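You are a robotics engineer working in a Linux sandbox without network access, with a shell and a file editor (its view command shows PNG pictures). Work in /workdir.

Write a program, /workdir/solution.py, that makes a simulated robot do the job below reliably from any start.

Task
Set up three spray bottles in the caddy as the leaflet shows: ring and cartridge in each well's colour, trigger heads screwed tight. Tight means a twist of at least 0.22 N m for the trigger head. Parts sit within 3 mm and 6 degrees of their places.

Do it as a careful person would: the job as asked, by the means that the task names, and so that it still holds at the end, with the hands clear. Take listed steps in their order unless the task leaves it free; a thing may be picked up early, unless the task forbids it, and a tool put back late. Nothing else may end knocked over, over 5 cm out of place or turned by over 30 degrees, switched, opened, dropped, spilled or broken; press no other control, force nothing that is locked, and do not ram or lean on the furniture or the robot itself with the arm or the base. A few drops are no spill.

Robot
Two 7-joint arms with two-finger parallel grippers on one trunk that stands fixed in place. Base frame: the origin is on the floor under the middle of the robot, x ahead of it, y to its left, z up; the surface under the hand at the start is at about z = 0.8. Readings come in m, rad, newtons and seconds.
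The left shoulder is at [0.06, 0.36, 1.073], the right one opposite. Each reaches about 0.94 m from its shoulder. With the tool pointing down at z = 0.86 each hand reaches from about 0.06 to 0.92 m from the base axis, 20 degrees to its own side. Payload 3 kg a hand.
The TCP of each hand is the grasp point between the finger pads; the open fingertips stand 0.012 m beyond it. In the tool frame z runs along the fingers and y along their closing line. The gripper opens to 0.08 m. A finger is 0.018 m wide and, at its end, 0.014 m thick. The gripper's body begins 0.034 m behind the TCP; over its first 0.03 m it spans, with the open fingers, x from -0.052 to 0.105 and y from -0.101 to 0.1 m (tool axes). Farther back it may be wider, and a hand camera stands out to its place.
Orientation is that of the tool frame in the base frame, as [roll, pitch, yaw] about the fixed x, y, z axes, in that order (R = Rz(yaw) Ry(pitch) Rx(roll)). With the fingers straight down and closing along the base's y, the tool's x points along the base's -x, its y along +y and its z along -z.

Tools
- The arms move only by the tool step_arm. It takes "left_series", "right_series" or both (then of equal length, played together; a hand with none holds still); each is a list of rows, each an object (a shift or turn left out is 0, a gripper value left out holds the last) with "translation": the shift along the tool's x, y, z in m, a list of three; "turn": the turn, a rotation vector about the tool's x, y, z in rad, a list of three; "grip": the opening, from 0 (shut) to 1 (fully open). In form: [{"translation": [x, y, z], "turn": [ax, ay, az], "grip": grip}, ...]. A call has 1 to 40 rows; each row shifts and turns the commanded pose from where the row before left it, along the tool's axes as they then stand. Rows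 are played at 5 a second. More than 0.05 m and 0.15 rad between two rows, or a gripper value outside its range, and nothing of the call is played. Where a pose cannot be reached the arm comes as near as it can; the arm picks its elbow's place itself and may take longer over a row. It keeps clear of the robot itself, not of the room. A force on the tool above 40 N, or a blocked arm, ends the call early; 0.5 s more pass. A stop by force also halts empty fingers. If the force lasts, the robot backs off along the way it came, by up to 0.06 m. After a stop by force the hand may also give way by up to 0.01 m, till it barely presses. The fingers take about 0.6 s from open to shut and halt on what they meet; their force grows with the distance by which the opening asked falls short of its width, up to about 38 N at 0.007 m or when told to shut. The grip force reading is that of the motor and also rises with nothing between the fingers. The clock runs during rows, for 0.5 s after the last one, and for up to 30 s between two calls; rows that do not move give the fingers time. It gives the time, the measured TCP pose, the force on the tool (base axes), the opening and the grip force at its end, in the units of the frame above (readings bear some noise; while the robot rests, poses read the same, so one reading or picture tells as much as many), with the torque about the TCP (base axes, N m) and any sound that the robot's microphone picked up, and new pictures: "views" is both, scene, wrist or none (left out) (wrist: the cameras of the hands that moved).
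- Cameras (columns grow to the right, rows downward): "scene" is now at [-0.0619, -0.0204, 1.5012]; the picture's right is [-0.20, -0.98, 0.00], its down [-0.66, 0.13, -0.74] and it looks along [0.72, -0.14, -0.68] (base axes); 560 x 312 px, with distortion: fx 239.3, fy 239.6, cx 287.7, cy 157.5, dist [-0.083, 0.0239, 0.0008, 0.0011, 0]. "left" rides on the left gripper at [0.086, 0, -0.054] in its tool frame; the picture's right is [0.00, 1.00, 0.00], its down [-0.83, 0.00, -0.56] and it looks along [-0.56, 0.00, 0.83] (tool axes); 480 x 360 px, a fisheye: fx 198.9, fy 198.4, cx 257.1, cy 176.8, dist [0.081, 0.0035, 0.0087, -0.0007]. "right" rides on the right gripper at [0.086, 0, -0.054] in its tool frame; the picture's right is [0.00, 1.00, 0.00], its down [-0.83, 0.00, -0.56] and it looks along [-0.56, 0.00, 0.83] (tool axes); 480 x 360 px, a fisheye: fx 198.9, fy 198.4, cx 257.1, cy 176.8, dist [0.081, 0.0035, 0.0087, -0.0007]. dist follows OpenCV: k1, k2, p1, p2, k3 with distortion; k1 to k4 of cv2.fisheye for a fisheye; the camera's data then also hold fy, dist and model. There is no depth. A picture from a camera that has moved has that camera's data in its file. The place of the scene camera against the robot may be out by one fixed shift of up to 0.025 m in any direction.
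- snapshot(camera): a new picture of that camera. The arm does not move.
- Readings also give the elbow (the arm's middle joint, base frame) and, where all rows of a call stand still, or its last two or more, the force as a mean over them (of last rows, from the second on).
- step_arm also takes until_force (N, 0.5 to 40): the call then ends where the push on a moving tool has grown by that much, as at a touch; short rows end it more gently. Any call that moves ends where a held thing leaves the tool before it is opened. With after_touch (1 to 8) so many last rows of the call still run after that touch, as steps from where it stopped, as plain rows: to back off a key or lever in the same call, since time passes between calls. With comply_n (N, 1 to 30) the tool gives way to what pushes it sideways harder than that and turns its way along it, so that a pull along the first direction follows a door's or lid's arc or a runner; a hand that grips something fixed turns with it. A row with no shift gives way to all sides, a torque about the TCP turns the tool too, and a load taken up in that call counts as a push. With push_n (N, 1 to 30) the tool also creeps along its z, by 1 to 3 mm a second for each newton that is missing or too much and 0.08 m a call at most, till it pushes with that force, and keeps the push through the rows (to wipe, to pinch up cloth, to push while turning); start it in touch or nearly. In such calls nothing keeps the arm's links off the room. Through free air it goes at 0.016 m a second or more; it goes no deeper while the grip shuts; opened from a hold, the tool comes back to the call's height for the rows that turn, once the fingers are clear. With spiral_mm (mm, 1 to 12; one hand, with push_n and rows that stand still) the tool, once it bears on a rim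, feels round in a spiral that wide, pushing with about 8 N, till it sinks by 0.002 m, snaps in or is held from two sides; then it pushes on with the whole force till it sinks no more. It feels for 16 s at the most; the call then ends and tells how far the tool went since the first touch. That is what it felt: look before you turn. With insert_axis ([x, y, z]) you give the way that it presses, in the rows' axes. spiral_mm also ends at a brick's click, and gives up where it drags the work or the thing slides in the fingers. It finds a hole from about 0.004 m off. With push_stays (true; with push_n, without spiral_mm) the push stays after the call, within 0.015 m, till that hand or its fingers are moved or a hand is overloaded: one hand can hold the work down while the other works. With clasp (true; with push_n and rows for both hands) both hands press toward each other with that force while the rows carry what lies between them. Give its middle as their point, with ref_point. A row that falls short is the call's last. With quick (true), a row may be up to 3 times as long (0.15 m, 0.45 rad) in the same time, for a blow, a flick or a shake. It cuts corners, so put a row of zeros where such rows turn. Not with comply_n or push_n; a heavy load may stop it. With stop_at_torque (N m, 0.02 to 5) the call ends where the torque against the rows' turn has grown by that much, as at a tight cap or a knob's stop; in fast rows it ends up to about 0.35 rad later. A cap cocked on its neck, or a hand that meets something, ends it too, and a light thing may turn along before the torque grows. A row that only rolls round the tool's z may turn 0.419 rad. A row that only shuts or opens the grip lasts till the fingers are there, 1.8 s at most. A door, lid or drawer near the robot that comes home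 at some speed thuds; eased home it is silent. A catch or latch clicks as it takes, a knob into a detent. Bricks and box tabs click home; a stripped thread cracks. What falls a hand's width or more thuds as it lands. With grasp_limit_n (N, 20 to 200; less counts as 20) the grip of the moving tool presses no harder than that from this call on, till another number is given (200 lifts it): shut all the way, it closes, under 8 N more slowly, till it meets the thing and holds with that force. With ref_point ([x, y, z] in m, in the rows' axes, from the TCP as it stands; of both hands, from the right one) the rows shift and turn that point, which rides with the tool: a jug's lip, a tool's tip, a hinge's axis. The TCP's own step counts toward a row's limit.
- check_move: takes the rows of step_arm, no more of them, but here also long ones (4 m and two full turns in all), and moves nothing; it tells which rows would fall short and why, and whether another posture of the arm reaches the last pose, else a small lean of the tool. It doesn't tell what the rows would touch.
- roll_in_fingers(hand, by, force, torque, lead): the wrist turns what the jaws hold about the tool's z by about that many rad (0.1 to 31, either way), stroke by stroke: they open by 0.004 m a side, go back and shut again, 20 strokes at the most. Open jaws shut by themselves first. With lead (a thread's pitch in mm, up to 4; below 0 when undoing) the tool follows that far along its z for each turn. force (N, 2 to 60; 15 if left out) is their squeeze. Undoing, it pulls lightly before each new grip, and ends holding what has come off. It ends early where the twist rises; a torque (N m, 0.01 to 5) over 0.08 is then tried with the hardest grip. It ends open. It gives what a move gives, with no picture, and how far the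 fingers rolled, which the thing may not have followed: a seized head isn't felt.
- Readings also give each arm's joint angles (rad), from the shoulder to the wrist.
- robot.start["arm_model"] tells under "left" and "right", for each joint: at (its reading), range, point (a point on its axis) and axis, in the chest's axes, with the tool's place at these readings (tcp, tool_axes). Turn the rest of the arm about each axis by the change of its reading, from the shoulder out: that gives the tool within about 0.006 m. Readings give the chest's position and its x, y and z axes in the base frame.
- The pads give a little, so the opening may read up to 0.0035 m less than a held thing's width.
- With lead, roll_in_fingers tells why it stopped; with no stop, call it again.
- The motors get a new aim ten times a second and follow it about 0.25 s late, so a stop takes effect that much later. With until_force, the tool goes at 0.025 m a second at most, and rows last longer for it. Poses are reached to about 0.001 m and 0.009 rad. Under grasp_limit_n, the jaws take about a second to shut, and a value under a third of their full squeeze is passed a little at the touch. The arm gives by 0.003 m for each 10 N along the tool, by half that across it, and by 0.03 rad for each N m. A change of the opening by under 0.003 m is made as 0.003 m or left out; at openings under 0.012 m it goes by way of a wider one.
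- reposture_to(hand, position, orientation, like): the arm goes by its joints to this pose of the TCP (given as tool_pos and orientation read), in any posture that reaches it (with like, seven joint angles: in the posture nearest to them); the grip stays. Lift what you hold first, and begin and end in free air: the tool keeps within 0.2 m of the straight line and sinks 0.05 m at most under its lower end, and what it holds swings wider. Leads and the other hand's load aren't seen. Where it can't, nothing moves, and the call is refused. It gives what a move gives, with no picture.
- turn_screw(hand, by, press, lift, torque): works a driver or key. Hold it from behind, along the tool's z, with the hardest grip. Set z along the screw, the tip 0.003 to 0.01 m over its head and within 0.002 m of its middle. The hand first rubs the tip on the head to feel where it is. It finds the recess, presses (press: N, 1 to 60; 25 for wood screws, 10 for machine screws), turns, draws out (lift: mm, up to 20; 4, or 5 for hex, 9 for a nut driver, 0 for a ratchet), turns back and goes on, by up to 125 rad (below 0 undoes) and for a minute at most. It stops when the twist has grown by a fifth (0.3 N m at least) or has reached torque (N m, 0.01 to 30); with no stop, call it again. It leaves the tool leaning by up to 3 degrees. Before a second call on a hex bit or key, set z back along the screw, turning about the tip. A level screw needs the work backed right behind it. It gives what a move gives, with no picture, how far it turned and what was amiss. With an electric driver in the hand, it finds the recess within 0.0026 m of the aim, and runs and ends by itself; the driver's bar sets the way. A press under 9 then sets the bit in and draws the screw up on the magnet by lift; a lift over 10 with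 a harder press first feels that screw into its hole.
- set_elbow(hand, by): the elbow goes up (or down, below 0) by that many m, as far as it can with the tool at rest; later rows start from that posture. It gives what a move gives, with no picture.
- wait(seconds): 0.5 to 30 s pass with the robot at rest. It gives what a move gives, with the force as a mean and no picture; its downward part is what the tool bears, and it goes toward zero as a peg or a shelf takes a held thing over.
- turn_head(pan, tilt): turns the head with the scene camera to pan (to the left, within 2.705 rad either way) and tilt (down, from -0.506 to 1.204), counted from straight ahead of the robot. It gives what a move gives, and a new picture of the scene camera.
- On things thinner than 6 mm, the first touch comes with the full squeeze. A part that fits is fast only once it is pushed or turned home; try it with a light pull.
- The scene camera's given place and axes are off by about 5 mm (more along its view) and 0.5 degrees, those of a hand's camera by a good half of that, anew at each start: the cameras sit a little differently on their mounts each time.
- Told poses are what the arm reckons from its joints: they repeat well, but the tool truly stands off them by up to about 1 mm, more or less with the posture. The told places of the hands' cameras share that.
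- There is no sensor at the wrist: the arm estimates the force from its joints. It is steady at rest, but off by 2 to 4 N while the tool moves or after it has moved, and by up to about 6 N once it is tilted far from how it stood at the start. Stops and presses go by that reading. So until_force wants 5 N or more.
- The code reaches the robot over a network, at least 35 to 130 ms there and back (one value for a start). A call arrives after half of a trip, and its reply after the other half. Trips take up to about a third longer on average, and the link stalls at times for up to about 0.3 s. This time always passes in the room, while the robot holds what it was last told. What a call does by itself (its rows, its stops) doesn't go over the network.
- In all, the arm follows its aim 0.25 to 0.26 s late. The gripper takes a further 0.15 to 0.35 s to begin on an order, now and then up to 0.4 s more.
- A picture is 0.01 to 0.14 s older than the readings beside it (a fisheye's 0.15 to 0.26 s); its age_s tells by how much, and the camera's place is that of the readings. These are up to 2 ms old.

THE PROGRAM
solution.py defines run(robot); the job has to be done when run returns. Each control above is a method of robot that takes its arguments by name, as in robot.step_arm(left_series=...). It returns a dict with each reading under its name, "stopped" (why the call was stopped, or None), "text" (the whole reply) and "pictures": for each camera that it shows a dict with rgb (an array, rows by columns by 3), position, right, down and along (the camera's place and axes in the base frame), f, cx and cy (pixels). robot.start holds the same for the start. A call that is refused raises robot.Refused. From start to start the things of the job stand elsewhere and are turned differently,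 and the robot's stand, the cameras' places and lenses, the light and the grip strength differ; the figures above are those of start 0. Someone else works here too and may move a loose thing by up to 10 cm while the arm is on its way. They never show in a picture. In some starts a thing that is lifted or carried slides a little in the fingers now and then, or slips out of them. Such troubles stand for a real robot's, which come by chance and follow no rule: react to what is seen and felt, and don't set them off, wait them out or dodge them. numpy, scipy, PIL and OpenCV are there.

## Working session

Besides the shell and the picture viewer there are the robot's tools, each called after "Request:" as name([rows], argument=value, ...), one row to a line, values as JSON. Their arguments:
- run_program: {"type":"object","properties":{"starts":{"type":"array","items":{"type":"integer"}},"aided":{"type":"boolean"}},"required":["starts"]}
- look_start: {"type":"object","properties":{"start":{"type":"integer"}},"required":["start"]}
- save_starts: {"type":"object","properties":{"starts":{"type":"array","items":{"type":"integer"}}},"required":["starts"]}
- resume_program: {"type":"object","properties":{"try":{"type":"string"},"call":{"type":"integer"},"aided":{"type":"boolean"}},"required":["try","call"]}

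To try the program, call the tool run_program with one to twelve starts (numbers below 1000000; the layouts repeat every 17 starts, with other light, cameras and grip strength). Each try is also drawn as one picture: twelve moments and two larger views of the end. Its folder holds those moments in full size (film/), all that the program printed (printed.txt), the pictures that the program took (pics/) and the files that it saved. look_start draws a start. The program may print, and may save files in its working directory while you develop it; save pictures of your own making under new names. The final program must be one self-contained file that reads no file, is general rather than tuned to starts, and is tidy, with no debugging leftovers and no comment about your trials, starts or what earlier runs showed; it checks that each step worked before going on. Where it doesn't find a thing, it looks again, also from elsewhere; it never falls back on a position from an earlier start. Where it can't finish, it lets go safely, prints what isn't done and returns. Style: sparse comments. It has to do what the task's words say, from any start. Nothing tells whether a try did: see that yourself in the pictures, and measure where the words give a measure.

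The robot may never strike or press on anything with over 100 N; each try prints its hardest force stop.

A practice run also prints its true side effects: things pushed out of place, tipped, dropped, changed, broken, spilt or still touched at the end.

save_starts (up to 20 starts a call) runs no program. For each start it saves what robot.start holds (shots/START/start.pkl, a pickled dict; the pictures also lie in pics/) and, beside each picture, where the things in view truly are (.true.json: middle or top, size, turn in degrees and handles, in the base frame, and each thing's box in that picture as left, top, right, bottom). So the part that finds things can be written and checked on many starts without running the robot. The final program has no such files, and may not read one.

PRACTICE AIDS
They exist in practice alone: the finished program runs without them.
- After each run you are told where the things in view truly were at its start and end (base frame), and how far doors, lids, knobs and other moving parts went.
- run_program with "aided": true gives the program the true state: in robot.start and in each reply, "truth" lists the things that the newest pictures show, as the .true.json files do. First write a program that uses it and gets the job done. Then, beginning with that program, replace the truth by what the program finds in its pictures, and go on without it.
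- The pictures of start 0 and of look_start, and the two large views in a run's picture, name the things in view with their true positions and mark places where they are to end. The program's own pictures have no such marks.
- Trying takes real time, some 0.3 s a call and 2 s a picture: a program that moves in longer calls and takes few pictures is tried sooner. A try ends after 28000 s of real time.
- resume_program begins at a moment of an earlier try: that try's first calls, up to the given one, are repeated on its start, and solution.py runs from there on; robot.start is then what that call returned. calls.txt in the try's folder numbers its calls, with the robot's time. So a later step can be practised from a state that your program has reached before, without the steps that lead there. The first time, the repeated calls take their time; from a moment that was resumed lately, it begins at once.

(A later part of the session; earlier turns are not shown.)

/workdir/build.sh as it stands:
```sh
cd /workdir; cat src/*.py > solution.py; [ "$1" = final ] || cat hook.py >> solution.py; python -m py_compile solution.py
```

```bash
cd /workdir; cat src/c_search.py
```

```text
# ---------------------------------------------------------------- finding things

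CELL, LEVEL, STEPS = 2.5 * MM, 4 * MM, 96
LYING = {"bottle": 90, "cartridge": 86, "head": 101}
RING_FLIP = shift(Z, 12 * MM) @ turn(Y, np.pi)


class Mosaic:
    """The views laid over each other on level planes: five tones and the doubled edge angle, in whole steps.

    A thing is matched at its own level, or raised by each of the lifts.
    """

    def __init__(self, views, low, high, lifts=(0,)):
        self.views, self.low, self.lifts, self.levels = views, np.asarray(low[:2]), lifts, {}
        self.size = 4 * np.ceil((np.asarray(high[:2]) - self.low) / CELL / 4).astype(int)

    def level(self, k):
        if k in self.levels:
            return self.levels[k]
        i, j = np.mgrid[1.5:self.size[0]:4, 1.5:self.size[1]:4]
        points = np.dstack([self.low[0] + CELL * i, self.low[1] + CELL * j, np.full(i.shape, k * LEVEL)])
        total, weights = 0.0, 1.0
        for view in self.views:
            near = np.linalg.norm(points - view.T[:3, 3], axis=2, keepdims=True) ** -4
            fine = cv2.resize(np.dstack([view.project(points), near]).astype(np.float32), None, fx=4, fy=4)
            uv = fine[..., :2]
            weight = fine[..., 2] * cv2.erode(sample(view.valid, uv), None)
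            rgb = sample(view.rgb, uv)
            gx, gy = (cv2.Sobel(rgb, -1, *order, scale=0.125) for order in ((0, 1), (1, 0)))
            xx, yy, xy = (cv2.transform(product, np.ones((1, 3))) for product in (gx * gx, gy * gy, gx * gy))
            edge = np.dstack([xx - yy, 2 * xy]) / (xx + yy + np.float32(2 * view.grain) ** 2)[..., None]
            total = total + weight[..., None] * np.dstack([sample(view.tones, uv), edge])
            weights = weights + weight
        mean = cv2.GaussianBlur(total / weights[..., None], (0, 0), 0.8)
        self.levels[k] = np.round(np.moveaxis(mean, 2, 0) * STEPS).astype(np.int8, order="C")
        return self.levels[k]

    def gather(self, points, channel, weights):
        """The weighted sum of a channel over the points, moved from the origin to each cell."""
        cells, index = np.unique(np.round(points / (CELL, CELL, LEVEL)).astype(int), axis=0, return_inverse=True)
        nx, ny = self.size
        total = np.zeros((len(self.lifts), nx, ny), np.float32)
        for (i, j, k), weight in zip(cells, np.bincount(index.ravel(), weights) / STEPS):
            moved = np.s_[channel, max(i, 0):nx + min(i, 0), max(j, 0):ny + min(j, 0)]
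            for lift, part in zip(self.lifts, total[:, max(-i, 0):nx - max(i, 0), max(-j, 0):ny - max(j, 0)]):
                cv2.scaleAdd(self.level(k + lift)[moved].astype(np.float32), weight, part, part)
        return total

    def mean(self, points, channel):
        points = points[::len(points) // 30 + 1]
        return self.gather(points, channel, np.ones(len(points)) / len(points)) if len(points) else 0.0

    def match(self, body):
        shape, R = body.shape, body.T[:3, :3]
        bulk = np.linalg.norm(shape.point - shape.middle, axis=1) < (65 * MM if body.kind == "head" else 1)
        seen, rim = shape.outline(carry(inv(body.T), body.centre + Z))
        seen, rim = seen[bulk[seen]], rim[bulk[seen]]
        run = shape.tangent[seen] @ R.T
        across = unit(np.cross(run, Z))
        across *= np.sign(np.sum(across * (shape.out[seen] @ R.T), 1))[:, None]
        points, angle = carry(body.T, shape.point[seen]), 2 * heading(across)
        flat = np.linalg.norm(run[:, :2], axis=1)
        flat /= flat.sum()
        score = self.gather(points, 5, flat * np.cos(angle)) + self.gather(points, 6, flat * np.sin(angle))
        inside = carry(body.T, shape.point - 2 * MM * shape.out)
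        for channel in sorted(set(shape.channel) - {-1}, reverse=True) if shape.opaque else ():
            own = self.mean(inside[bulk & (shape.channel == channel)], channel)
            score += own - self.mean((points + 5 * MM * across)[rim & (shape.channel[seen] == channel)], channel)
            if channel < len(COLOURS):
                score *= np.minimum(4 * own, 1)
        return score

    def peaks(self, name, poses, count, allowed=None):
        """The best matches of the named thing, lying in one of the poses."""
        places = self.low + CELL * np.dstack(np.indices(self.size))
        barred, matches, found = np.zeros(self.size, bool) if allowed is None else ~allowed(places), [], []
        for T in poses:
            scores = self.match(Body(name, T))
            best = np.where(barred, -np.inf, scores.max(0))
            for _ in range(min(count, 8)):
                i, j = np.unravel_index(best.argmax(), best.shape)
                lift = self.lifts[scores[:, i, j].argmax()]
                matches.append((best[i, j], pose(np.r_[places[i, j], LEVEL * lift]) @ T, places[i, j]))
                best[max(i - 8, 0):i + 9, max(j - 8, 0):j + 9] = -np.inf
        scores, poses, places = map(np.array, zip(*matches))
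        attitudes = np.hstack([poses[:, :3, 2], poses[:, 2, :3]])
        while len(found) < count and scores[k := scores.argmax()] > -np.inf:
            found.append(Body(name, poses[k]))
            alike = np.linalg.norm(attitudes - attitudes[k], axis=1) < 0.6
            scores[alike & (abs(places - places[k]).max(1) < 8.5 * CELL)] = -np.inf
        return found


def resting(name, tipped, floor, yaws, spins=None):
    """Poses of a thing with its middle over the origin and its lowest point on the floor (degrees)."""
    shape, poses = SHAPES[name], []
    for spin in spins or ((-90, 90) if name == "head" else (0,)):
        attitude = turn(Y, tipped * DEG) @ turn(Z, spin * DEG)
        x, y, _ = carry(attitude, shape.middle)
        T = pose((-x, -y, floor - carry(attitude, shape.corners)[:, 2].min())) @ attitude
        poses += [turn(Z, yaw * DEG) @ T for yaw in yaws]
    return poses


def rests(name, usual):
    """Groups of poses in which a part usually lies, or else may lie."""
    def tipped(angle, floor, step):
        return resting(name, angle, floor, range(0, 360, step))

    kind = name.split()[-1]
    if usual:
        return [tipped(LYING["head"], MAT, 12) if kind == "head" else
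                resting(name, 0, MAT, range(0, 90, 15) if kind == "bottle" else [0])]
    if kind == "ring":
        return [tipped(0, COUNTER, 360) + tipped(28, COUNTER, 45), tipped(90, MAT, 24) + tipped(90, COUNTER, 24)]
    if kind == "cartridge":
        return [tipped(86, COUNTER, 20) + tipped(86, MAT, 20), tipped(180, MAT, 360) + tipped(0, COUNTER, 360)]
    if kind == "bottle":
        return [tipped(20, COUNTER, 30), tipped(90, COUNTER, 12), tipped(90, MAT, 12)]
    return [tipped(101, MAT, 12), tipped(89, COUNTER, 12) + tipped(101, COUNTER, 12), tipped(114, COUNTER, 12),
            tipped(180, MAT, 24)]


def tumbles(name):
    """Poses in all attitudes, for a part that has fallen."""
    kind = name.split()[-1]
    spins = range(0, {"head": 360, "bottle": 90}.get(kind, 1), 24)
    return [T for tipped in np.arange(0, 91 if kind == "ring" else 181, 22.5) for T in resting(
        name, tipped, COUNTER, np.arange(0, 359, 360 / max(round(16 * np.sin(tipped * DEG)), 1)), spins)]


def nearest_views(body, views, count=5):
    def worth(view):
        uv = view.project(carry(body.T, body.shape.point[::7]))
        return sample(view.valid, uv[:, None]).mean() / np.linalg.norm(body.centre - view.T[:3, 3]) ** 2

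    return sorted((view for view in views if worth(view) > 1), key=worth, reverse=True)[:count]


def overlap(a, b):
    if np.linalg.norm(a.centre - b.centre) > a.shape.radius + b.shape.radius:
        return False
    points = carry(inv(b.T) @ a.T, np.array([piece.centre for piece in a.shape.pieces] + [a.shape.middle]))
    return any((piece.depth(points) > 0).any() for piece in b.shape.pieces)


def settle(body, views, others, reaches=COARSE):
    """Fits a loose part freely, and then flat on the mat if the pictures allow that."""
    views = nearest_views(body, views)
    fit([body], views, FREE, reaches, others)
    body.T = body.T @ RING_FLIP if body.kind == "ring" and lean(body.T) > 90 * DEG else body.T
    body.score = support(body, views, others)
    if body.kind != "head" and lean(body.T) < 14 * DEG and abs(body.T[2, 3] - MAT) < 6 * MM:
        flat = body.at(pose(np.r_[body.centre[:2], MAT]) @ turn(Z, heading(body.T[:3, 0])))
        fit([flat], views, FLAT, FINE, others)
        score = support(flat, views, others)
        if score > body.score - 0.05:
            body.T, body.score = flat.T, score


def polish(body, views, others):
    """Fits a part that does not stand flat again from turned poses, and keeps the best."""
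    def attempt(poses):
        for other in map(body.at, poses):
            settle(other, views, others)
            if other.score > body.score + 0.01:
                body.T, body.score = other.T, other.score

    if body.kind == "head":
        attempt(body.T @ turn(Z, DEG * np.array([180, 150, 210])))
    if lean(body.T) > 1 * DEG:
        about, angle = pose(body.middle), (10 if body.kind == "head" else 22) * DEG
        attempt([about @ turn(axis, angle) @ inv(about) @ body.T for axis in np.vstack([np.eye(3), -np.eye(3)])])


def contacts(body, board, others, reach):
    """The points of the body that lie so near to the floors or to the other bodies."""
    skin = body.skin
    gaps = cKDTree(np.vstack([other.skin for other in others])).query(skin, distance_upper_bound=2 * reach)[0]
    return skin[np.minimum(gaps - 2 * MM, box_gaps(carry(inv(board.T), skin), FLOORS)) < reach]


def could_rest(body, board, others):
    """Whether the body has its middle over what it touches, and no edge of another one runs through it."""
    offsets = contacts(body, board, others, 5 * MM) - body.middle
    edges = np.vstack([carry(inv(body.T) @ other.T, other.shape.point) for other in others])
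    return ((offsets @ lathe((1, 0)).T).max(0, initial=-1).min() > -6 * MM
            and all(piece.depth(edges).max() < 5 * MM for piece in body.shape.pieces))


def search(names, views, known, board, around=None):
    """Finds as many of the named parts as it can; also gives the best of the rejected guesses."""
    def allowed(places):
        local = (places - board.T[:2, 3]) @ board.T[:2, :2]
        free = (abs(local[..., 0]) < 0.215) & (abs(local[..., 1]) < 0.56)
        for body in known + found:
            if body.kind in PARTS:
                free &= np.linalg.norm(places - body.middle[:2], axis=2) > 22 * MM
        return free

    def fits_in(body):
        return body.name in missing and not any(
            overlap(body, other) or other.kind in PARTS and overlap(other, body) for other in known + found)

    def guesses(name, usual):
        for poses in rests(name, usual):
            yield from mosaic.peaks(name, poses, missing.count(name) + (2 if usual else 4), allowed)

    def fallen(name):
        """Guesses in any attitude and at any height."""
        raised = Mosaic(views, around - 0.19, around + 0.19, range(0, 25, 3))
        return [body for body in raised.peaks(name, tumbles(name), 400, allowed)
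                if len(contacts(body, board, known + found, 11 * MM))]

    def sift(bodies, margin, plausible=lambda body: True, polished=0):
        bodies = list(filter(fits_in, bodies))
        for body in bodies:
            settle(body, views, known + found)
        for body in sorted(bodies, key=lambda body: -body.score)[:polished] * 2:
            polish(body, views, known + found)
        candidates.extend(filter(plausible, bodies))
        candidates.sort(key=lambda body: -body.score)
        for body in candidates:
            if body.score > body.shape.enough + margin and fits_in(body):
                polish(body, views, known + found)
                found.append(body)
                missing.remove(body.name)

    middle, span = (board.T[:3, 3], (0.27, 0.6, 0)) if around is None else (around, (0.2, 0.2, 0))
    mosaic = Mosaic(views, middle - span, middle + span)
    missing, found, candidates = list(names), [], []
    for usual in (True, False):
        sift((body for name in sorted(set(missing)) for body in guesses(name, usual)), 0.12 * usual)
    for name in sorted(set(missing)) if around is not None else ():
        sift(fallen(name), 0.05, lambda body: in_view(body, views) > 1.5 and could_rest(body, board, known + found), 8)
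    return found, [body for body in candidates if fits_in(body)]


def locate(body, views, others=(), yaws=range(-40, 41, 4), anew=False):
    """Fits the caddy or the board, searching around its pose if it is not there. Tells if it was found."""
    def guesses():
        if not anew:
            yield body.at(body.T)
        if yaws:
            poses = [pose(MAT * Z, body.T[:3, :3]) @ turn(Z, yaw * DEG) for yaw in yaws]
            span = 0.22 + body.shape.radius
            yield from Mosaic(views, body.T[:3, 3] - span, body.T[:3, 3] + span).peaks(body.name, poses, 4)

    for guess in guesses():
        fit([guess], views, FLAT, COARSE, others)
        if support(guess, views, others) > body.shape.enough and in_view(guess, views, others) > 0.3:
            body.T = guess.T
            return True
    return False


def locate_leaflet(board, views):
    guesses = [Body("leaflet", board.T @ pose((x, y, COUNTER - MAT)) @ turn(Z, yaw * DEG))
               for x in (-0.04, 0, 0.04) for y in (0.62, 0.65, 0.68) for yaw in (-12, -4, 4, 12)]
    for guess in guesses:
        fit([guess], views, 3 * FLAT, (20, 14, 9, 6, 4))
        guess.score = support(guess, views)
    return max(guesses, key=lambda guess: guess.score)


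def read_labels(caddy, views):
    """Turns the caddy's frame so that the labels lie at its -x, and gives the colour of each well."""
    patch, readings = block((-33, -31, -29), range(-14, 15, 2), [0]), []
    for T in (caddy.T, caddy.T @ turn(Z, np.pi)):
        tints = np.zeros((len(WELLS), len(COLOURS)))
        for view, (k, well) in itertools.product(views, enumerate(WELLS)):
            uv = view.project(carry(T, (patch + well) * MM))[:, None]
            tints[k] += (sample(view.tones[..., :3], uv)[:, 0] * sample(view.valid, uv)).mean(0) / len(views)
        readings += [(tints[range(3), order].min(), T, order) for order in itertools.permutations(range(3))]
    tint, caddy.T, order = max(readings, key=lambda reading: reading[0])
    return [COLOURS[k] for k in order] if tint > 0.02 else None
```

```bash
cd /workdir; sleep 45; cat o1.txt | cut -c1-250; pgrep -fa t47
```

```text
205 15 29s  OK bottle[-56 -25 98]t0 s0.63 e0;
205 41 33s  OK bottle[ -33 -135 66]t89 s0.62 e1;
205 55 4s  OK green ring[ 28 -132 6]t0 s0.68 e1;
205 60 3s  OK red ring[ 110 -338 8]t1 s0.75 e2;
205 68 3s  OK blue ring[-165 -367 4]t30 s0.76 e1;
4956 timeout 500 python t47.py 047_start205
```

```bash
cd /workdir; pkill -f t47.py; cat o1.txt | tail -3 | cut -c1-200; sh build.sh; cp -r src src_049; free -m
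```

```text
205 60 3s  OK red ring[ 110 -338 8]t1 s0.75 e2;
205 68 3s  OK blue ring[-165 -367 4]t30 s0.76 e1;
205 96 10s  OK head[ 45 152 77]t177 s0.64 e1;
               total        used        free      shared  buff/cache   available
Mem:            3984         324        3423          13         466        3659
Swap:              0           0           0
```

Request:
run_program(starts=[218,219,220,221,222,223,224,225,226,227,228,229], aided=true)

```text
start 218: the program ran to its end; ended at 936 s after 442 calls; force stops 0; side effects: none; picture: runs/049_start218/film.png
truly, at the start (base frame, m): square bottle middle [0.416, -0.118, 0.87], turned 83.0 degrees; red code ring middle [0.526, -0.458, 0.818], turned 45.0 degrees; red refill cartridge middle [0.419, -0.332, 0.836], turned 67.0 degrees; square bottle middle [0.452, 0.271, 0.825], turned -179.0 degrees; blue code ring middle [0.626, -0.541, 0.818], turned 53.0 degrees; blue refill cartridge middle [0.69, -0.468, 0.836], turned -82.0 degrees; square bottle middle [0.478, 0.089, 0.87], turned -39.0 degrees; green code ring middle [0.436, -0.225, 0.818], turned 171.0 degrees; green refill cartridge middle [0.641, -0.234, 0.836], turned 0.0 degrees; trigger head middle [0.725, -0.276, 0.824], turned -13.0 degrees; trigger head middle [0.611, 0.08, 0.836], turned 162.0 degrees; trigger head middle [0.609, -0.113, 0.836], turned 85.0 degrees; bottle caddy middle [0.535, -0.18, 0.833], turned -90.0 degrees; bottle caddy board middle [0.57, -0.18, 0.863], turned -90.0 degrees; blue trigger middle [0.928, 0.074, 1.032], turned to -0.0 degrees (shut 0.0, open 30.0); spray head middle [0.921, 0.022, 0.945], turned -97.0 degrees
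truly, at the end (base frame, m): square bottle middle [0.535, -0.28, 0.874], turned 85.0 degrees; red code ring middle [0.537, -0.08, 0.908], turned 101.0 degrees; red refill cartridge middle [0.536, -0.08, 0.911], turned 78.0 degrees; square bottle middle [0.536, -0.08, 0.874], turned -6.0 degrees; blue code ring middle [0.535, -0.18, 0.908], turned 110.0 degrees; square bottle middle [0.536, -0.18, 0.874], turned -95.0 degrees; green code ring middle [0.535, -0.28, 0.908], turned -130.0 degrees; green refill cartridge middle [0.536, -0.28, 0.911], turned -144.0 degrees; trigger head middle [0.522, -0.28, 0.904], turned -88.0 degrees; trigger head middle [0.523, -0.18, 0.904], turned -91.0 degrees; trigger head middle [0.523, -0.08, 0.904], turned -90.0 degrees
truly, parts that move: blue trigger turns from 0 (shut) to 30 (open) degrees: -0 at the start, -0 to -0 on the way, -0 at the end; kitchen cleaner trigger turns from 0 (shut) to 20 (open) degrees: -0 at the start, -0 to -0 on the way, -0 at the end; left double base unit door turns from 0 (shut) to 108 (open) degrees: 0 at the start, 0 to 0 on the way, 0 at the end; top drawer slides from 0 (shut) to 475 (open) mm: 0 at the start, 0 to 0 on the way, 0 at the end; second drawer slides from 0 (shut) to 475 (open) mm: 0 at the start, 0 to 0 on the way, 0 at the end; third drawer slides from 0 (shut) to 475 (open) mm: 0 at the start, 0 to 0 on the way, 0 at the end; blue nozzle turns from 0 (shut) to 90 (open) degrees: 0 at the start, 0 to 0 on the way, 0 at the end; right double base unit door turns from 0 (shut) to 108 (open) degrees: 0 at the start, 0 to 0 on the way, 0 at the end
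All three bottles are set up.

start 219: the program ran to its end; ended at 872 s after 437 calls; force stops 1, the hardest at 40 N; side effects: none; picture: runs/049_start219/film.png
truly, at the start (base frame, m): square bottle middle [0.53, -0.153, 0.87], turned -37.0 degrees; red code ring middle [0.736, -0.572, 0.818], turned -179.0 degrees; red refill cartridge middle [0.559, -0.299, 0.836], turned 137.0 degrees; square bottle middle [0.706, 0.098, 0.87], turned 44.0 degrees; blue code ring middle [0.81, -0.533, 0.818], turned 117.0 degrees; blue refill cartridge middle [0.717, -0.324, 0.836], turned 172.0 degrees; square bottle middle [0.545, 0.091, 0.87], turned -142.0 degrees; green code ring middle [0.698, -0.479, 0.818], turned -90.0 degrees; green refill cartridge middle [0.657, -0.536, 0.836], turned -113.0 degrees; trigger head middle [0.736, -0.385, 0.836], turned -110.0 degrees; trigger head middle [0.817, -0.253, 0.833], turned 34.0 degrees; trigger head middle [0.819, -0.353, 0.836], turned -97.0 degrees; bottle caddy middle [0.635, -0.23, 0.833], turned -90.0 degrees; bottle caddy board middle [0.67, -0.23, 0.863], turned -90.0 degrees; bottle caddy leaflet middle [0.652, 0.416, 0.933], turned -87.0 degrees
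truly, at the end (base frame, m): square bottle middle [0.635, -0.33, 0.874], turned -5.0 degrees; red code ring middle [0.636, -0.13, 0.908], turned -117.0 degrees; red refill cartridge middle [0.636, -0.13, 0.911], turned -161.0 degrees; square bottle middle [0.636, -0.13, 0.874], turned 85.0 degrees; blue code ring middle [0.636, -0.231, 0.908], turned 174.0 degrees; blue refill cartridge middle [0.635, -0.23, 0.911], turned 40.0 degrees; square bottle middle [0.636, -0.23, 0.874], turned 175.0 degrees; green code ring middle [0.636, -0.33, 0.908], turned -66.0 degrees; green refill cartridge middle [0.635, -0.33, 0.911], turned -141.0 degrees; trigger head middle [0.622, -0.33, 0.904], turned -88.0 degrees; trigger head middle [0.623, -0.23, 0.904], turned -88.0 degrees; trigger head middle [0.623, -0.13, 0.904], turned -90.0 degrees
truly, parts that move: blue trigger turns from 0 (shut) to 30 (open) degrees: -0 at the start, -0 to -0 on the way, -0 at the end; kitchen cleaner trigger turns from 0 (shut) to 20 (open) degrees: -0 at the start, -0 to -0 on the way, -0 at the end; right double base unit door turns from 0 (shut) to 108 (open) degrees: 0 at the start, 0 to 0 on the way, 0 at the end; left double base unit door turns from 0 (shut) to 108 (open) degrees: 0 at the start, 0 to 0 on the way, 0 at the end; top drawer slides from 0 (shut) to 475 (open) mm: 0 at the start, 0 to 0 on the way, 0 at the end; blue nozzle turns from 0 (shut) to 90 (open) degrees: 0 at the start, 0 to 0 on the way, 0 at the end
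All three bottles are set up.

start 220: the program ran to its end; ended at 942 s after 440 calls; force stops 0; side effects: none; picture: runs/049_start220/film.png
truly, at the start (base frame, m): square bottle middle [0.495, 0.008, 0.87], turned 96.0 degrees; red code ring middle [0.451, -0.38, 0.815], turned -73.0 degrees; red refill cartridge middle [0.66, -0.091, 0.836], turned -175.0 degrees; square bottle middle [0.714, 0.146, 0.87], turned 108.0 degrees; blue code ring middle [0.753, -0.506, 0.818], turned 120.0 degrees; blue refill cartridge middle [0.465, -0.273, 0.836], turned 122.0 degrees; square bottle middle [0.491, 0.176, 0.87], turned 7.0 degrees; green code ring middle [0.734, -0.413, 0.818], turned 163.0 degrees; green refill cartridge middle [0.482, -0.216, 0.836], turned -149.0 degrees; trigger head middle [0.683, -0.216, 0.836], turned -110.0 degrees; trigger head middle [0.591, 0.125, 0.836], turned -28.0 degrees; trigger head middle [0.62, -0.371, 0.836], turned 166.0 degrees; bottle caddy middle [0.585, -0.13, 0.833], turned -90.0 degrees; bottle caddy board middle [0.62, -0.13, 0.863], turned -90.0 degrees; bottle caddy leaflet middle [0.604, 0.539, 0.933], turned -93.0 degrees; sponge middle [0.89, -0.21, 0.816]
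truly, at the end (base frame, m): square bottle middle [0.585, -0.228, 0.874], turned 89.0 degrees; red code ring middle [0.585, -0.029, 0.908], turned 44.0 degrees; red refill cartridge middle [0.586, -0.028, 0.911], turned 98.0 degrees; square bottle middle [0.585, -0.029, 0.874], turned 85.0 degrees; blue code ring middle [0.586, -0.129, 0.908], turned 169.0 degrees; blue refill cartridge middle [0.586, -0.128, 0.911], turned 55.0 degrees; square bottle middle [0.586, -0.128, 0.874], turned 0.0 degrees; green code ring middle [0.586, -0.229, 0.908], turned -111.0 degrees; green refill cartridge middle [0.586, -0.228, 0.911], turned 170.0 degrees; trigger head middle [0.572, -0.029, 0.904], turned -91.0 degrees; trigger head middle [0.572, -0.23, 0.904], turned -83.0 degrees; trigger head middle [0.573, -0.128, 0.904], turned -90.0 degrees
truly, parts that move: kitchen cleaner trigger turns from 0 (shut) to 20 (open) degrees: -0 at the start, -0 to -0 on the way, -0 at the end; blue trigger turns from 0 (shut) to 30 (open) degrees: -0 at the start, -0 to -0 on the way, -0 at the end; left double base unit door turns from 0 (shut) to 108 (open) degrees: 0 at the start, 0 to 0 on the way, 0 at the end; top drawer slides from 0 (shut) to 475 (open) mm: 0 at the start, 0 to 0 on the way, 0 at the end; right double base unit door turns from 0 (shut) to 108 (open) degrees: 0 at the start, 0 to 0 on the way, 0 at the end; blue nozzle turns from 0 (shut) to 90 (open) degrees: 0 at the start, 0 to 0 on the way, 0 at the end
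All three bottles are set up.

start 221: the program ran to its end; ended at 1039 s after 497 calls; force stops 0; side effects: none; picture: runs/049_start221/film.png
truly, at the start (base frame, m): square bottle middle [0.708, 0.218, 0.87], turned 151.0 degrees; red code ring middle [0.638, -0.525, 0.816], turned -102.0 degrees; red refill cartridge middle [0.762, -0.319, 0.836], turned 104.0 degrees; square bottle middle [0.782, 0.032, 0.87], turned -8.0 degrees; blue code ring middle [0.846, -0.381, 0.818], turned -4.0 degrees; blue refill cartridge middle [0.782, -0.368, 0.836], turned 179.0 degrees; square bottle middle [0.828, 0.172, 0.87], turned -155.0 degrees; green code ring middle [0.748, -0.507, 0.818], turned 48.0 degrees; green refill cartridge middle [0.564, -0.09, 0.836], turned 172.0 degrees; trigger head middle [0.872, 0.093, 0.836], turned -99.0 degrees; trigger head middle [0.583, -0.27, 0.836], turned 68.0 degrees; trigger head middle [0.819, -0.186, 0.836], turned 145.0 degrees; bottle caddy leaflet middle [0.709, 0.513, 0.933], turned -77.0 degrees; bottle caddy middle [0.685, -0.13, 0.833], turned -90.0 degrees; bottle caddy board middle [0.72, -0.13, 0.863], turned -90.0 degrees
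truly, at the end (base frame, m): square bottle middle [0.685, -0.13, 0.874], turned -5.0 degrees; red code ring middle [0.685, -0.03, 0.908], turned 55.0 degrees; red refill cartridge middle [0.685, -0.03, 0.911], turned 12.0 degrees; square bottle middle [0.685, -0.23, 0.874], turned -95.0 degrees; blue code ring middle [0.686, -0.129, 0.908], turned 59.0 degrees; square bottle middle [0.686, -0.03, 0.874], turned 175.0 degrees; green code ring middle [0.685, -0.229, 0.908], turned 100.0 degrees; trigger head middle [0.673, -0.03, 0.904], turned -91.0 degrees; trigger head middle [0.672, -0.23, 0.904], turned -90.0 degrees; trigger head middle [0.672, -0.13, 0.904], turned -91.0 degrees
truly, parts that move: blue trigger turns from 0 (shut) to 30 (open) degrees: -0 at the start, -0 to -0 on the way, -0 at the end; right double base unit door turns from 0 (shut) to 108 (open) degrees: 0 at the start, 0 to 0 on the way, 0 at the end; top drawer slides from 0 (shut) to 475 (open) mm: 0 at the start, 0 to 0 on the way, 0 at the end; left double base unit door turns from 0 (shut) to 108 (open) degrees: 0 at the start, 0 to 0 on the way, 0 at the end; kitchen cleaner trigger turns from 0 (shut) to 20 (open) degrees: -0 at the start, -0 to -0 on the way, -0 at the end
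All three bottles are set up.

start 222: the program ran to its end; ended at 956 s after 458 calls; force stops 0; side effects: none; picture: runs/049_start222/film.png
truly, at the start (base frame, m): square bottle middle [0.661, 0.183, 0.865], turned 97.0 degrees; red code ring middle [0.778, -0.568, 0.818], turned -105.0 degrees; red refill cartridge middle [0.814, -0.384, 0.836], turned -102.0 degrees; square bottle middle [0.561, 0.135, 0.87], turned -84.0 degrees; blue code ring middle [0.505, -0.597, 0.817], turned 84.0 degrees; blue refill cartridge middle [0.565, -0.595, 0.836], turned 144.0 degrees; square bottle middle [0.535, -0.111, 0.87], turned 155.0 degrees; green code ring middle [0.751, -0.437, 0.818], turned -136.0 degrees; green refill cartridge middle [0.539, -0.44, 0.836], turned 57.0 degrees; trigger head middle [0.708, 0.032, 0.836], turned 84.0 degrees; trigger head middle [0.762, -0.263, 0.836], turned -127.0 degrees; trigger head middle [0.518, -0.339, 0.836], turned 39.0 degrees; bottle caddy middle [0.635, -0.23, 0.833], turned -90.0 degrees; bottle caddy leaflet middle [0.698, 0.424, 0.933], turned -90.0 degrees; bottle caddy board middle [0.67, -0.23, 0.863], turned -90.0 degrees; measuring jug middle [0.975, 0.15, 0.872], turned 110.0 degrees
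truly, at the end (base frame, m): square bottle middle [0.637, -0.129, 0.874], turned -96.0 degrees; red code ring middle [0.638, -0.129, 0.908], turned -51.0 degrees; red refill cartridge middle [0.637, -0.129, 0.911], turned 38.0 degrees; square bottle middle [0.636, -0.229, 0.874], turned -96.0 degrees; blue code ring middle [0.637, -0.229, 0.908], turned 94.0 degrees; blue refill cartridge middle [0.637, -0.229, 0.911], turned 113.0 degrees; square bottle middle [0.635, -0.329, 0.874], turned 174.0 degrees; green code ring middle [0.635, -0.329, 0.908], turned -78.0 degrees; green refill cartridge middle [0.635, -0.329, 0.911], turned 17.0 degrees; trigger head middle [0.624, -0.13, 0.904], turned -88.0 degrees; trigger head middle [0.623, -0.229, 0.904], turned -91.0 degrees; trigger head middle [0.622, -0.329, 0.904], turned -90.0 degrees
truly, parts that move: blue trigger turns from 0 (shut) to 30 (open) degrees: -0 at the start, -0 to -0 on the way, -0 at the end; left double base unit door turns from 0 (shut) to 108 (open) degrees: 0 at the start, 0 to 0 on the way, 0 at the end; top drawer slides from 0 (shut) to 475 (open) mm: 0 at the start, 0 to 0 on the way, 0 at the end; second drawer slides from 0 (shut) to 475 (open) mm: 0 at the start, 0 to 0 on the way, 0 at the end; right double base unit door turns from 0 (shut) to 108 (open) degrees: 0 at the start, 0 to 0 on the way, 0 at the end; kitchen cleaner trigger turns from 0 (shut) to 20 (open) degrees: -0 at the start, -0 to -0 on the way, -0 at the end; blue nozzle turns from 0 (shut) to 90 (open) degrees: 0 at the start, 0 to 0 on the way, 0 at the end
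All three bottles are set up.

start 223: the program ran to its end; ended at 904 s after 452 calls; force stops 0; side effects: none; picture: runs/049_start223/film.png
truly, at the start (base frame, m): square bottle middle [0.669, 0.19, 0.87], turned -27.0 degrees; red code ring middle [0.52, -0.18, 0.818], turned 78.0 degrees; red refill cartridge middle [0.705, -0.249, 0.836], turned -66.0 degrees; square bottle middle [0.811, 0.033, 0.87], turned 125.0 degrees; blue code ring middle [0.522, -0.264, 0.818], turned 105.0 degrees; blue refill cartridge middle [0.686, -0.54, 0.836], turned -169.0 degrees; square bottle middle [0.665, 0.047, 0.87], turned 83.0 degrees; green code ring middle [0.829, -0.459, 0.818], turned -126.0 degrees; green refill cartridge middle [0.513, -0.482, 0.836], turned -81.0 degrees; trigger head middle [0.786, -0.345, 0.836], turned -149.0 degrees; trigger head middle [0.823, -0.215, 0.836], turned -118.0 degrees; trigger head middle [0.602, -0.574, 0.836], turned 42.0 degrees; bottle caddy middle [0.635, -0.18, 0.833], turned -90.0 degrees; bottle caddy board middle [0.67, -0.18, 0.863], turned -90.0 degrees; bottle caddy leaflet middle [0.631, 0.463, 0.933], turned -81.0 degrees
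truly, at the end (base frame, m): square bottle middle [0.636, -0.079, 0.874], turned 174.0 degrees; red code ring middle [0.636, -0.079, 0.908], turned 137.0 degrees; red refill cartridge middle [0.636, -0.079, 0.911], turned -158.0 degrees; square bottle middle [0.635, -0.179, 0.874], turned -5.0 degrees; blue code ring middle [0.635, -0.18, 0.908], turned 158.0 degrees; blue refill cartridge middle [0.635, -0.18, 0.911], turned 166.0 degrees; square bottle middle [0.634, -0.279, 0.874], turned 85.0 degrees; green code ring middle [0.634, -0.28, 0.908], turned -41.0 degrees; green refill cartridge middle [0.634, -0.28, 0.911], turned -116.0 degrees; trigger head middle [0.623, -0.08, 0.904], turned -90.0 degrees; trigger head middle [0.622, -0.179, 0.904], turned -91.0 degrees; trigger head middle [0.621, -0.279, 0.904], turned -91.0 degrees
truly, parts that move: blue trigger turns from 0 (shut) to 30 (open) degrees: -0 at the start, -0 to -0 on the way, -0 at the end; kitchen cleaner trigger turns from 0 (shut) to 20 (open) degrees: -0 at the start, -0 to -0 on the way, -0 at the end; top drawer slides from 0 (shut) to 475 (open) mm: 0 at the start, 0 to 0 on the way, 0 at the end; left double base unit door turns from 0 (shut) to 108 (open) degrees: 0 at the start, 0 to 0 on the way, 0 at the end; right double base unit door turns from 0 (shut) to 108 (open) degrees: 0 at the start, 0 to 0 on the way, 0 at the end; blue nozzle turns from 0 (shut) to 90 (open) degrees: 0 at the start, 0 to 0 on the way, 0 at the end
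Trying again: the right hand was stopped or lost its part on the way up.
All three bottles are set up.

start 224: the program ran to its end; ended at 971 s after 479 calls; force stops 0; side effects: none; picture: runs/049_start224/film.png
truly, at the start (base frame, m): square bottle middle [0.807, -0.143, 0.87], turned -33.0 degrees; red code ring middle [0.611, -0.627, 0.815], turned -6.0 degrees; red refill cartridge middle [0.785, -0.616, 0.836], turned -45.0 degrees; square bottle middle [0.738, 0.126, 0.87], turned -149.0 degrees; blue code ring middle [0.84, -0.245, 0.815], turned 36.0 degrees; blue refill cartridge middle [0.632, -0.548, 0.836], turned 152.0 degrees; square bottle middle [0.658, 0.064, 0.87], turned -162.0 degrees; green code ring middle [0.581, -0.489, 0.818], turned 19.0 degrees; green refill cartridge middle [0.735, -0.359, 0.836], turned -180.0 degrees; trigger head middle [0.509, -0.123, 0.836], turned 72.0 degrees; trigger head middle [0.772, 0.006, 0.836], turned 50.0 degrees; trigger head middle [0.815, -0.422, 0.836], turned 9.0 degrees; bottle caddy middle [0.635, -0.23, 0.833], turned -90.0 degrees; bottle caddy board middle [0.67, -0.23, 0.863], turned -90.0 degrees; bottle caddy leaflet middle [0.652, 0.441, 0.933], turned -92.0 degrees
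truly, at the end (base frame, m): square bottle middle [0.636, -0.13, 0.874], turned -95.0 degrees; red code ring middle [0.635, -0.13, 0.908], turned 155.0 degrees; red refill cartridge middle [0.636, -0.13, 0.911], turned -79.0 degrees; square bottle middle [0.636, -0.23, 0.874], turned 85.0 degrees; blue code ring middle [0.636, -0.231, 0.908], turned -177.0 degrees; blue refill cartridge middle [0.636, -0.23, 0.911], turned 123.0 degrees; square bottle middle [0.635, -0.33, 0.874], turned -95.0 degrees; green code ring middle [0.636, -0.33, 0.908], turned 103.0 degrees; green refill cartridge middle [0.636, -0.33, 0.911], turned 77.0 degrees; trigger head middle [0.623, -0.23, 0.904], turned -90.0 degrees; trigger head middle [0.622, -0.331, 0.904], turned -88.0 degrees; trigger head middle [0.623, -0.13, 0.904], turned -91.0 degrees
truly, parts that move: blue nozzle turns from 0 (shut) to 90 (open) degrees: 0 at the start, 0 to 0 on the way, 0 at the end; blue trigger turns from 0 (shut) to 30 (open) degrees: -0 at the start, -0 to -0 on the way, -0 at the end; top drawer slides from 0 (shut) to 475 (open) mm: 0 at the start, 0 to 0 on the way, 0 at the end; right double base unit door turns from 0 (shut) to 108 (open) degrees: 0 at the start, 0 to 0 on the way, 0 at the end; kitchen cleaner trigger turns from 0 (shut) to 20 (open) degrees: -0 at the start, -0 to -0 on the way, -0 at the end; left double base unit door turns from 0 (shut) to 108 (open) degrees: 0 at the start, 0 to 0 on the way, 0 at the end
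All three bottles are set up.

start 225: the program ran to its end; ended at 1813 s after 842 calls; force stops 0; side effects: none; picture: runs/049_start225/film.png
truly, at the start (base frame, m): square bottle middle [0.875, 0.009, 0.87], turned -5.0 degrees; red code ring middle [0.565, -0.369, 0.818], turned -40.0 degrees; red refill cartridge middle [0.593, -0.512, 0.836], turned -11.0 degrees; square bottle middle [0.599, 0.005, 0.87], turned 77.0 degrees; blue code ring middle [0.776, -0.346, 0.818], turned -21.0 degrees; blue refill cartridge middle [0.676, -0.551, 0.836], turned 12.0 degrees; square bottle middle [0.715, 0.051, 0.87], turned -99.0 degrees; green code ring middle [0.74, -0.551, 0.818], turned -119.0 degrees; green refill cartridge middle [0.844, -0.443, 0.836], turned -3.0 degrees; trigger head middle [0.716, 0.191, 0.834], turned 80.0 degrees; trigger head middle [0.606, -0.194, 0.836], turned 100.0 degrees; trigger head middle [0.877, -0.175, 0.835], turned -179.0 degrees; bottle caddy middle [0.685, -0.18, 0.833], turned -90.0 degrees; bottle caddy board middle [0.72, -0.18, 0.863], turned -90.0 degrees; bottle caddy leaflet middle [0.731, 0.484, 0.933], turned -88.0 degrees
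truly, at the end (base frame, m): square bottle middle [0.685, -0.079, 0.874], turned -96.0 degrees; red code ring middle [0.685, -0.08, 0.908], turned 1.0 degrees; red refill cartridge middle [0.686, -0.08, 0.911], turned -45.0 degrees; square bottle middle [0.684, -0.279, 0.874], turned 85.0 degrees; blue code ring middle [0.685, -0.18, 0.908], turned -125.0 degrees; square bottle middle [0.685, -0.179, 0.874], turned -94.0 degrees; green code ring middle [0.684, -0.279, 0.908], turned -19.0 degrees; trigger head middle [0.671, -0.28, 0.904], turned -89.0 degrees; trigger head middle [0.672, -0.079, 0.904], turned -91.0 degrees; trigger head middle [0.672, -0.18, 0.904], turned -86.0 degrees
truly, parts that move: blue trigger turns from 0 (shut) to 30 (open) degrees: -0 at the start, -0 to -0 on the way, -0 at the end; kitchen cleaner trigger turns from 0 (shut) to 20 (open) degrees: -0 at the start, -0 to -0 on the way, -0 at the end; left double base unit door turns from 0 (shut) to 108 (open) degrees: 0 at the start, 0 to 0 on the way, 0 at the end; right double base unit door turns from 0 (shut) to 108 (open) degrees: 0 at the start, 0 to 0 on the way, 0 at the end; top drawer slides from 0 (shut) to 475 (open) mm: 0 at the start, 0 to 0 on the way, 0 at the end; blue nozzle turns from 0 (shut) to 90 (open) degrees: 0 at the start, 0 to 0 on the way, 0 at the end
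Trying again: the right hand was stopped or lost its part on the way up.
Trying again: the right hand was stopped or lost its part on the way up.
Trying again: the head has swung in the fingers.
Trying again: the head is no longer where it was.
Trying again: the right hand was stopped or lost its part on the way up.
Trying again: the right arm did not get there (stopped (right hand): the held thing left the tool; the commanded pose is now the measured one).
Trying again: the hand met something on its way to the head.
Trying again: the hand met something on its way to the head.
Trying again: the fingers missed the head.
Trying again: the head is not where it was put.
All three bottles are set up.

start 226: the program ran to its end; ended at 952 s after 449 calls; force stops 0; side effects: none; picture: runs/049_start226/film.png
truly, at the start (base frame, m): square bottle middle [0.681, 0.097, 0.87], turned 34.0 degrees; red code ring middle [0.773, -0.289, 0.818], turned -5.0 degrees; red refill cartridge middle [0.682, -0.619, 0.836], turned -98.0 degrees; square bottle middle [0.765, 0.043, 0.87], turned -95.0 degrees; blue code ring middle [0.504, -0.496, 0.816], turned -62.0 degrees; blue refill cartridge middle [0.66, -0.566, 0.836], turned 176.0 degrees; square bottle middle [0.541, 0.096, 0.87], turned 149.0 degrees; green code ring middle [0.52, -0.62, 0.815], turned 118.0 degrees; green refill cartridge middle [0.55, -0.243, 0.836], turned -68.0 degrees; trigger head middle [0.746, -0.202, 0.836], turned -141.0 degrees; trigger head middle [0.562, -0.125, 0.836], turned -136.0 degrees; trigger head middle [0.535, -0.384, 0.836], turned 66.0 degrees; bottle caddy middle [0.635, -0.23, 0.833], turned -90.0 degrees; bottle caddy board middle [0.67, -0.23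, 0.863], turned -90.0 degrees; bottle caddy leaflet middle [0.675, 0.423, 0.933], turned -94.0 degrees
truly, at the end (base frame, m): square bottle middle [0.635, -0.23, 0.874], turned -5.0 degrees; red code ring middle [0.635, -0.13, 0.908], turned -25.0 degrees; red refill cartridge middle [0.635, -0.13, 0.911], turned -118.0 degrees; square bottle middle [0.635, -0.13, 0.874], turned -95.0 degrees; blue code ring middle [0.635, -0.229, 0.908], turned -80.0 degrees; blue refill cartridge middle [0.635, -0.23, 0.911], turned -169.0 degrees; square bottle middle [0.634, -0.33, 0.874], turned 175.0 degrees; green code ring middle [0.635, -0.33, 0.908], turned 152.0 degrees; green refill cartridge middle [0.635, -0.329, 0.911], turned -75.0 degrees; trigger head middle [0.622, -0.23, 0.904], turned -89.0 degrees; trigger head middle [0.621, -0.33, 0.904], turned -89.0 degrees; trigger head middle [0.622, -0.13, 0.904], turned -89.0 degrees
truly, parts that move: blue trigger turns from 0 (shut) to 30 (open) degrees: -0 at the start, -0 to -0 on the way, -0 at the end; top drawer slides from 0 (shut) to 475 (open) mm: 0 at the start, 0 to 0 on the way, 0 at the end; right double base unit door turns from 0 (shut) to 108 (open) degrees: 0 at the start, 0 to 0 on the way, 0 at the end; left double base unit door turns from 0 (shut) to 108 (open) degrees: 0 at the start, 0 to 0 on the way, 0 at the end; kitchen cleaner trigger turns from 0 (shut) to 20 (open) degrees: -0 at the start, -0 to -0 on the way, -0 at the end; blue nozzle turns from 0 (shut) to 90 (open) degrees: 0 at the start, 0 to 0 on the way, 0 at the end
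All three bottles are set up.

start 227: the program ran to its end; ended at 990 s after 455 calls; force stops 0; side effects: none; picture: runs/049_start227/film.png
truly, at the start (base frame, m): square bottle middle [0.677, -0.064, 0.87], turned 75.0 degrees; red code ring middle [0.587, -0.616, 0.818], turned -171.0 degrees; red refill cartridge middle [0.713, -0.457, 0.836], turned -1.0 degrees; square bottle middle [0.585, 0.098, 0.87], turned -22.0 degrees; blue code ring middle [0.644, -0.257, 0.818], turned -84.0 degrees; blue refill cartridge middle [0.715, -0.391, 0.836], turned -170.0 degrees; square bottle middle [0.677, 0.022, 0.87], turned -113.0 degrees; green code ring middle [0.481, -0.626, 0.816], turned -13.0 degrees; green refill cartridge middle [0.42, -0.598, 0.836], turned -11.0 degrees; trigger head middle [0.609, -0.153, 0.836], turned 66.0 degrees; trigger head middle [0.732, -0.314, 0.838], turned -52.0 degrees; trigger head middle [0.42, -0.294, 0.836], turned 29.0 degrees; bottle caddy middle [0.535, -0.23, 0.833], turned -90.0 degrees; bottle caddy leaflet middle [0.594, 0.411, 0.933], turned -88.0 degrees; bottle caddy board middle [0.57, -0.23, 0.863], turned -90.0 degrees
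truly, at the end (base frame, m): square bottle middle [0.535, -0.23, 0.874], turned 84.0 degrees; red code ring middle [0.536, -0.13, 0.908], turned -95.0 degrees; red refill cartridge middle [0.536, -0.13, 0.911], turned -51.0 degrees; square bottle middle [0.536, -0.13, 0.874], turned -6.0 degrees; blue code ring middle [0.536, -0.23, 0.908], turned 106.0 degrees; blue refill cartridge middle [0.535, -0.229, 0.911], turned -119.0 degrees; square bottle middle [0.534, -0.33, 0.874], turned 174.0 degrees; green code ring middle [0.534, -0.329, 0.908], turned 154.0 degrees; green refill cartridge middle [0.534, -0.329, 0.911], turned -29.0 degrees; trigger head middle [0.523, -0.129, 0.904], turned -91.0 degrees; trigger head middle [0.522, -0.229, 0.904], turned -91.0 degrees; trigger head middle [0.521, -0.33, 0.904], turned -88.0 degrees
truly, parts that move: blue nozzle turns from 0 (shut) to 90 (open) degrees: 0 at the start, 0 to 0 on the way, 0 at the end; blue trigger turns from 0 (shut) to 30 (open) degrees: -0 at the start, -0 to -0 on the way, -0 at the end; right double base unit door turns from 0 (shut) to 108 (open) degrees: 0 at the start, 0 to 0 on the way, 0 at the end; kitchen cleaner trigger turns from 0 (shut) to 20 (open) degrees: -0 at the start, -0 to -0 on the way, -0 at the end; left double base unit door turns from 0 (shut) to 108 (open) degrees: 0 at the start, 0 to 0 on the way, 0 at the end
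All three bottles are set up.

start 228: the program ran to its end; ended at 1032 s after 484 calls; force stops 0; side effects: none; picture: runs/049_start228/film.png
truly, at the start (base frame, m): square bottle middle [0.652, 0.059, 0.87], turned 98.0 degrees; red code ring middle [0.454, -0.319, 0.816], turned 11.0 degrees; red refill cartridge middle [0.485, -0.59, 0.836], turned -49.0 degrees; square bottle middle [0.534, 0.079, 0.87], turned -120.0 degrees; blue code ring middle [0.774, -0.553, 0.818], turned -162.0 degrees; blue refill cartridge middle [0.723, -0.482, 0.836], turned -151.0 degrees; square bottle middle [0.763, -0.212, 0.87], turned 103.0 degrees; green code ring middle [0.614, -0.657, 0.818], turned -77.0 degrees; green refill cartridge middle [0.718, -0.698, 0.812], turned -171.0 degrees; trigger head middle [0.474, -0.236, 0.836], turned 70.0 degrees; trigger head middle [0.702, -0.314, 0.836], turned -82.0 degrees; trigger head middle [0.78, -0.413, 0.836], turned -100.0 degrees; bottle caddy middle [0.585, -0.28, 0.833], turned -90.0 degrees; bottle caddy leaflet middle [0.629, 0.345, 0.933], turned -89.0 degrees; bottle caddy board middle [0.62, -0.28, 0.863], turned -90.0 degrees; measuring jug middle [0.925, 0.1, 0.872], turned 110.0 degrees
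truly, at the end (base frame, m): square bottle middle [0.585, -0.38, 0.874], turned 84.0 degrees; red code ring middle [0.587, -0.18, 0.908], turned -10.0 degrees; red refill cartridge middle [0.586, -0.18, 0.911], turned -70.0 degrees; square bottle middle [0.586, -0.18, 0.874], turned -96.0 degrees; blue code ring middle [0.586, -0.28, 0.908], turned -67.0 degrees; blue refill cartridge middle [0.586, -0.28, 0.911], turned 174.0 degrees; square bottle middle [0.586, -0.28, 0.874], turned 84.0 degrees; green code ring middle [0.584, -0.38, 0.908], turned -97.0 degrees; green refill cartridge middle [0.585, -0.38, 0.911], turned 84.0 degrees; trigger head middle [0.572, -0.38, 0.904], turned -89.0 degrees; trigger head middle [0.573, -0.18, 0.904], turned -91.0 degrees; trigger head middle [0.572, -0.28, 0.904], turned -88.0 degrees
truly, parts that move: blue trigger turns from 0 (shut) to 30 (open) degrees: -0 at the start, -0 to -0 on the way, -0 at the end; blue nozzle turns from 0 (shut) to 90 (open) degrees: 0 at the start, 0 to 0 on the way, 0 at the end; top drawer slides from 0 (shut) to 475 (open) mm: 0 at the start, 0 to 0 on the way, 0 at the end; kitchen cleaner trigger turns from 0 (shut) to 20 (open) degrees: -0 at the start, -0 to -0 on the way, -0 at the end; left double base unit door turns from 0 (shut) to 108 (open) degrees: 0 at the start, 0 to 0 on the way, 0 at the end; right double base unit door turns from 0 (shut) to 108 (open) degrees: 0 at the start, 0 to 0 on the way, 0 at the end
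Trying again: the green cartridge is no longer where it was.
Trying again: the green cartridge is not where it was put.
All three bottles are set up.

start 229: the program ran to its end; ended at 935 s after 447 calls; force stops 0; side effects: none; picture: runs/049_start229/film.png
truly, at the start (base frame, m): square bottle middle [0.515, 0.236, 0.87], turned -36.0 degrees; red code ring middle [0.5, -0.18, 0.818], turned 108.0 degrees; red refill cartridge middle [0.774, -0.356, 0.836], turned 166.0 degrees; square bottle middle [0.721, 0.1, 0.87], turned -2.0 degrees; blue code ring middle [0.489, -0.291, 0.818], turned 21.0 degrees; blue refill cartridge middle [0.66, -0.548, 0.812], turned -178.0 degrees; square bottle middle [0.713, 0.202, 0.87], turned -86.0 degrees; green code ring middle [0.507, -0.489, 0.818], turned 53.0 degrees; green refill cartridge middle [0.618, -0.467, 0.836], turned 61.0 degrees; trigger head middle [0.478, 0.027, 0.836], turned 41.0 degrees; trigger head middle [0.694, 0.025, 0.836], turned -101.0 degrees; trigger head middle [0.513, -0.056, 0.836], turned -124.0 degrees; bottle caddy middle [0.585, -0.13, 0.833], turned -90.0 degrees; bottle caddy board middle [0.62, -0.13, 0.863], turned -90.0 degrees; bottle caddy leaflet middle [0.59, 0.543, 0.933], turned -90.0 degrees
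truly, at the end (base frame, m): square bottle middle [0.585, -0.23, 0.874], turned -5.0 degrees; red code ring middle [0.586, -0.029, 0.908], turned -109.0 degrees; square bottle middle [0.585, -0.13, 0.874], turned -5.0 degrees; blue code ring middle [0.585, -0.13, 0.908], turned 56.0 degrees; blue refill cartridge middle [0.586, -0.129, 0.911], turned -59.0 degrees; square bottle middle [0.586, -0.03, 0.874], turned -95.0 degrees; green code ring middle [0.585, -0.229, 0.908], turned 108.0 degrees; green refill cartridge middle [0.585, -0.23, 0.911], turned 26.0 degrees; trigger head middle [0.572, -0.229, 0.904], turned -91.0 degrees; trigger head middle [0.572, -0.13, 0.904], turned -89.0 degrees; trigger head middle [0.573, -0.029, 0.904], turned -92.0 degrees
truly, parts that move: blue trigger turns from 0 (shut) to 30 (open) degrees: -0 at the start, -0 to -0 on the way, -0 at the end; top drawer slides from 0 (shut) to 475 (open) mm: 0 at the start, 0 to 0 on the way, 0 at the end; right double base unit door turns from 0 (shut) to 108 (open) degrees: 0 at the start, 0 to 0 on the way, 0 at the end; left double base unit door turns from 0 (shut) to 108 (open) degrees: 0 at the start, 0 to 0 on the way, 0 at the end; blue nozzle turns from 0 (shut) to 90 (open) degrees: 0 at the start, 0 to 0 on the way, 0 at the end; kitchen cleaner trigger turns from 0 (shut) to 20 (open) degrees: -0 at the start, -0 to -0 on the way, -0 at the end
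All three bottles are set up.
```

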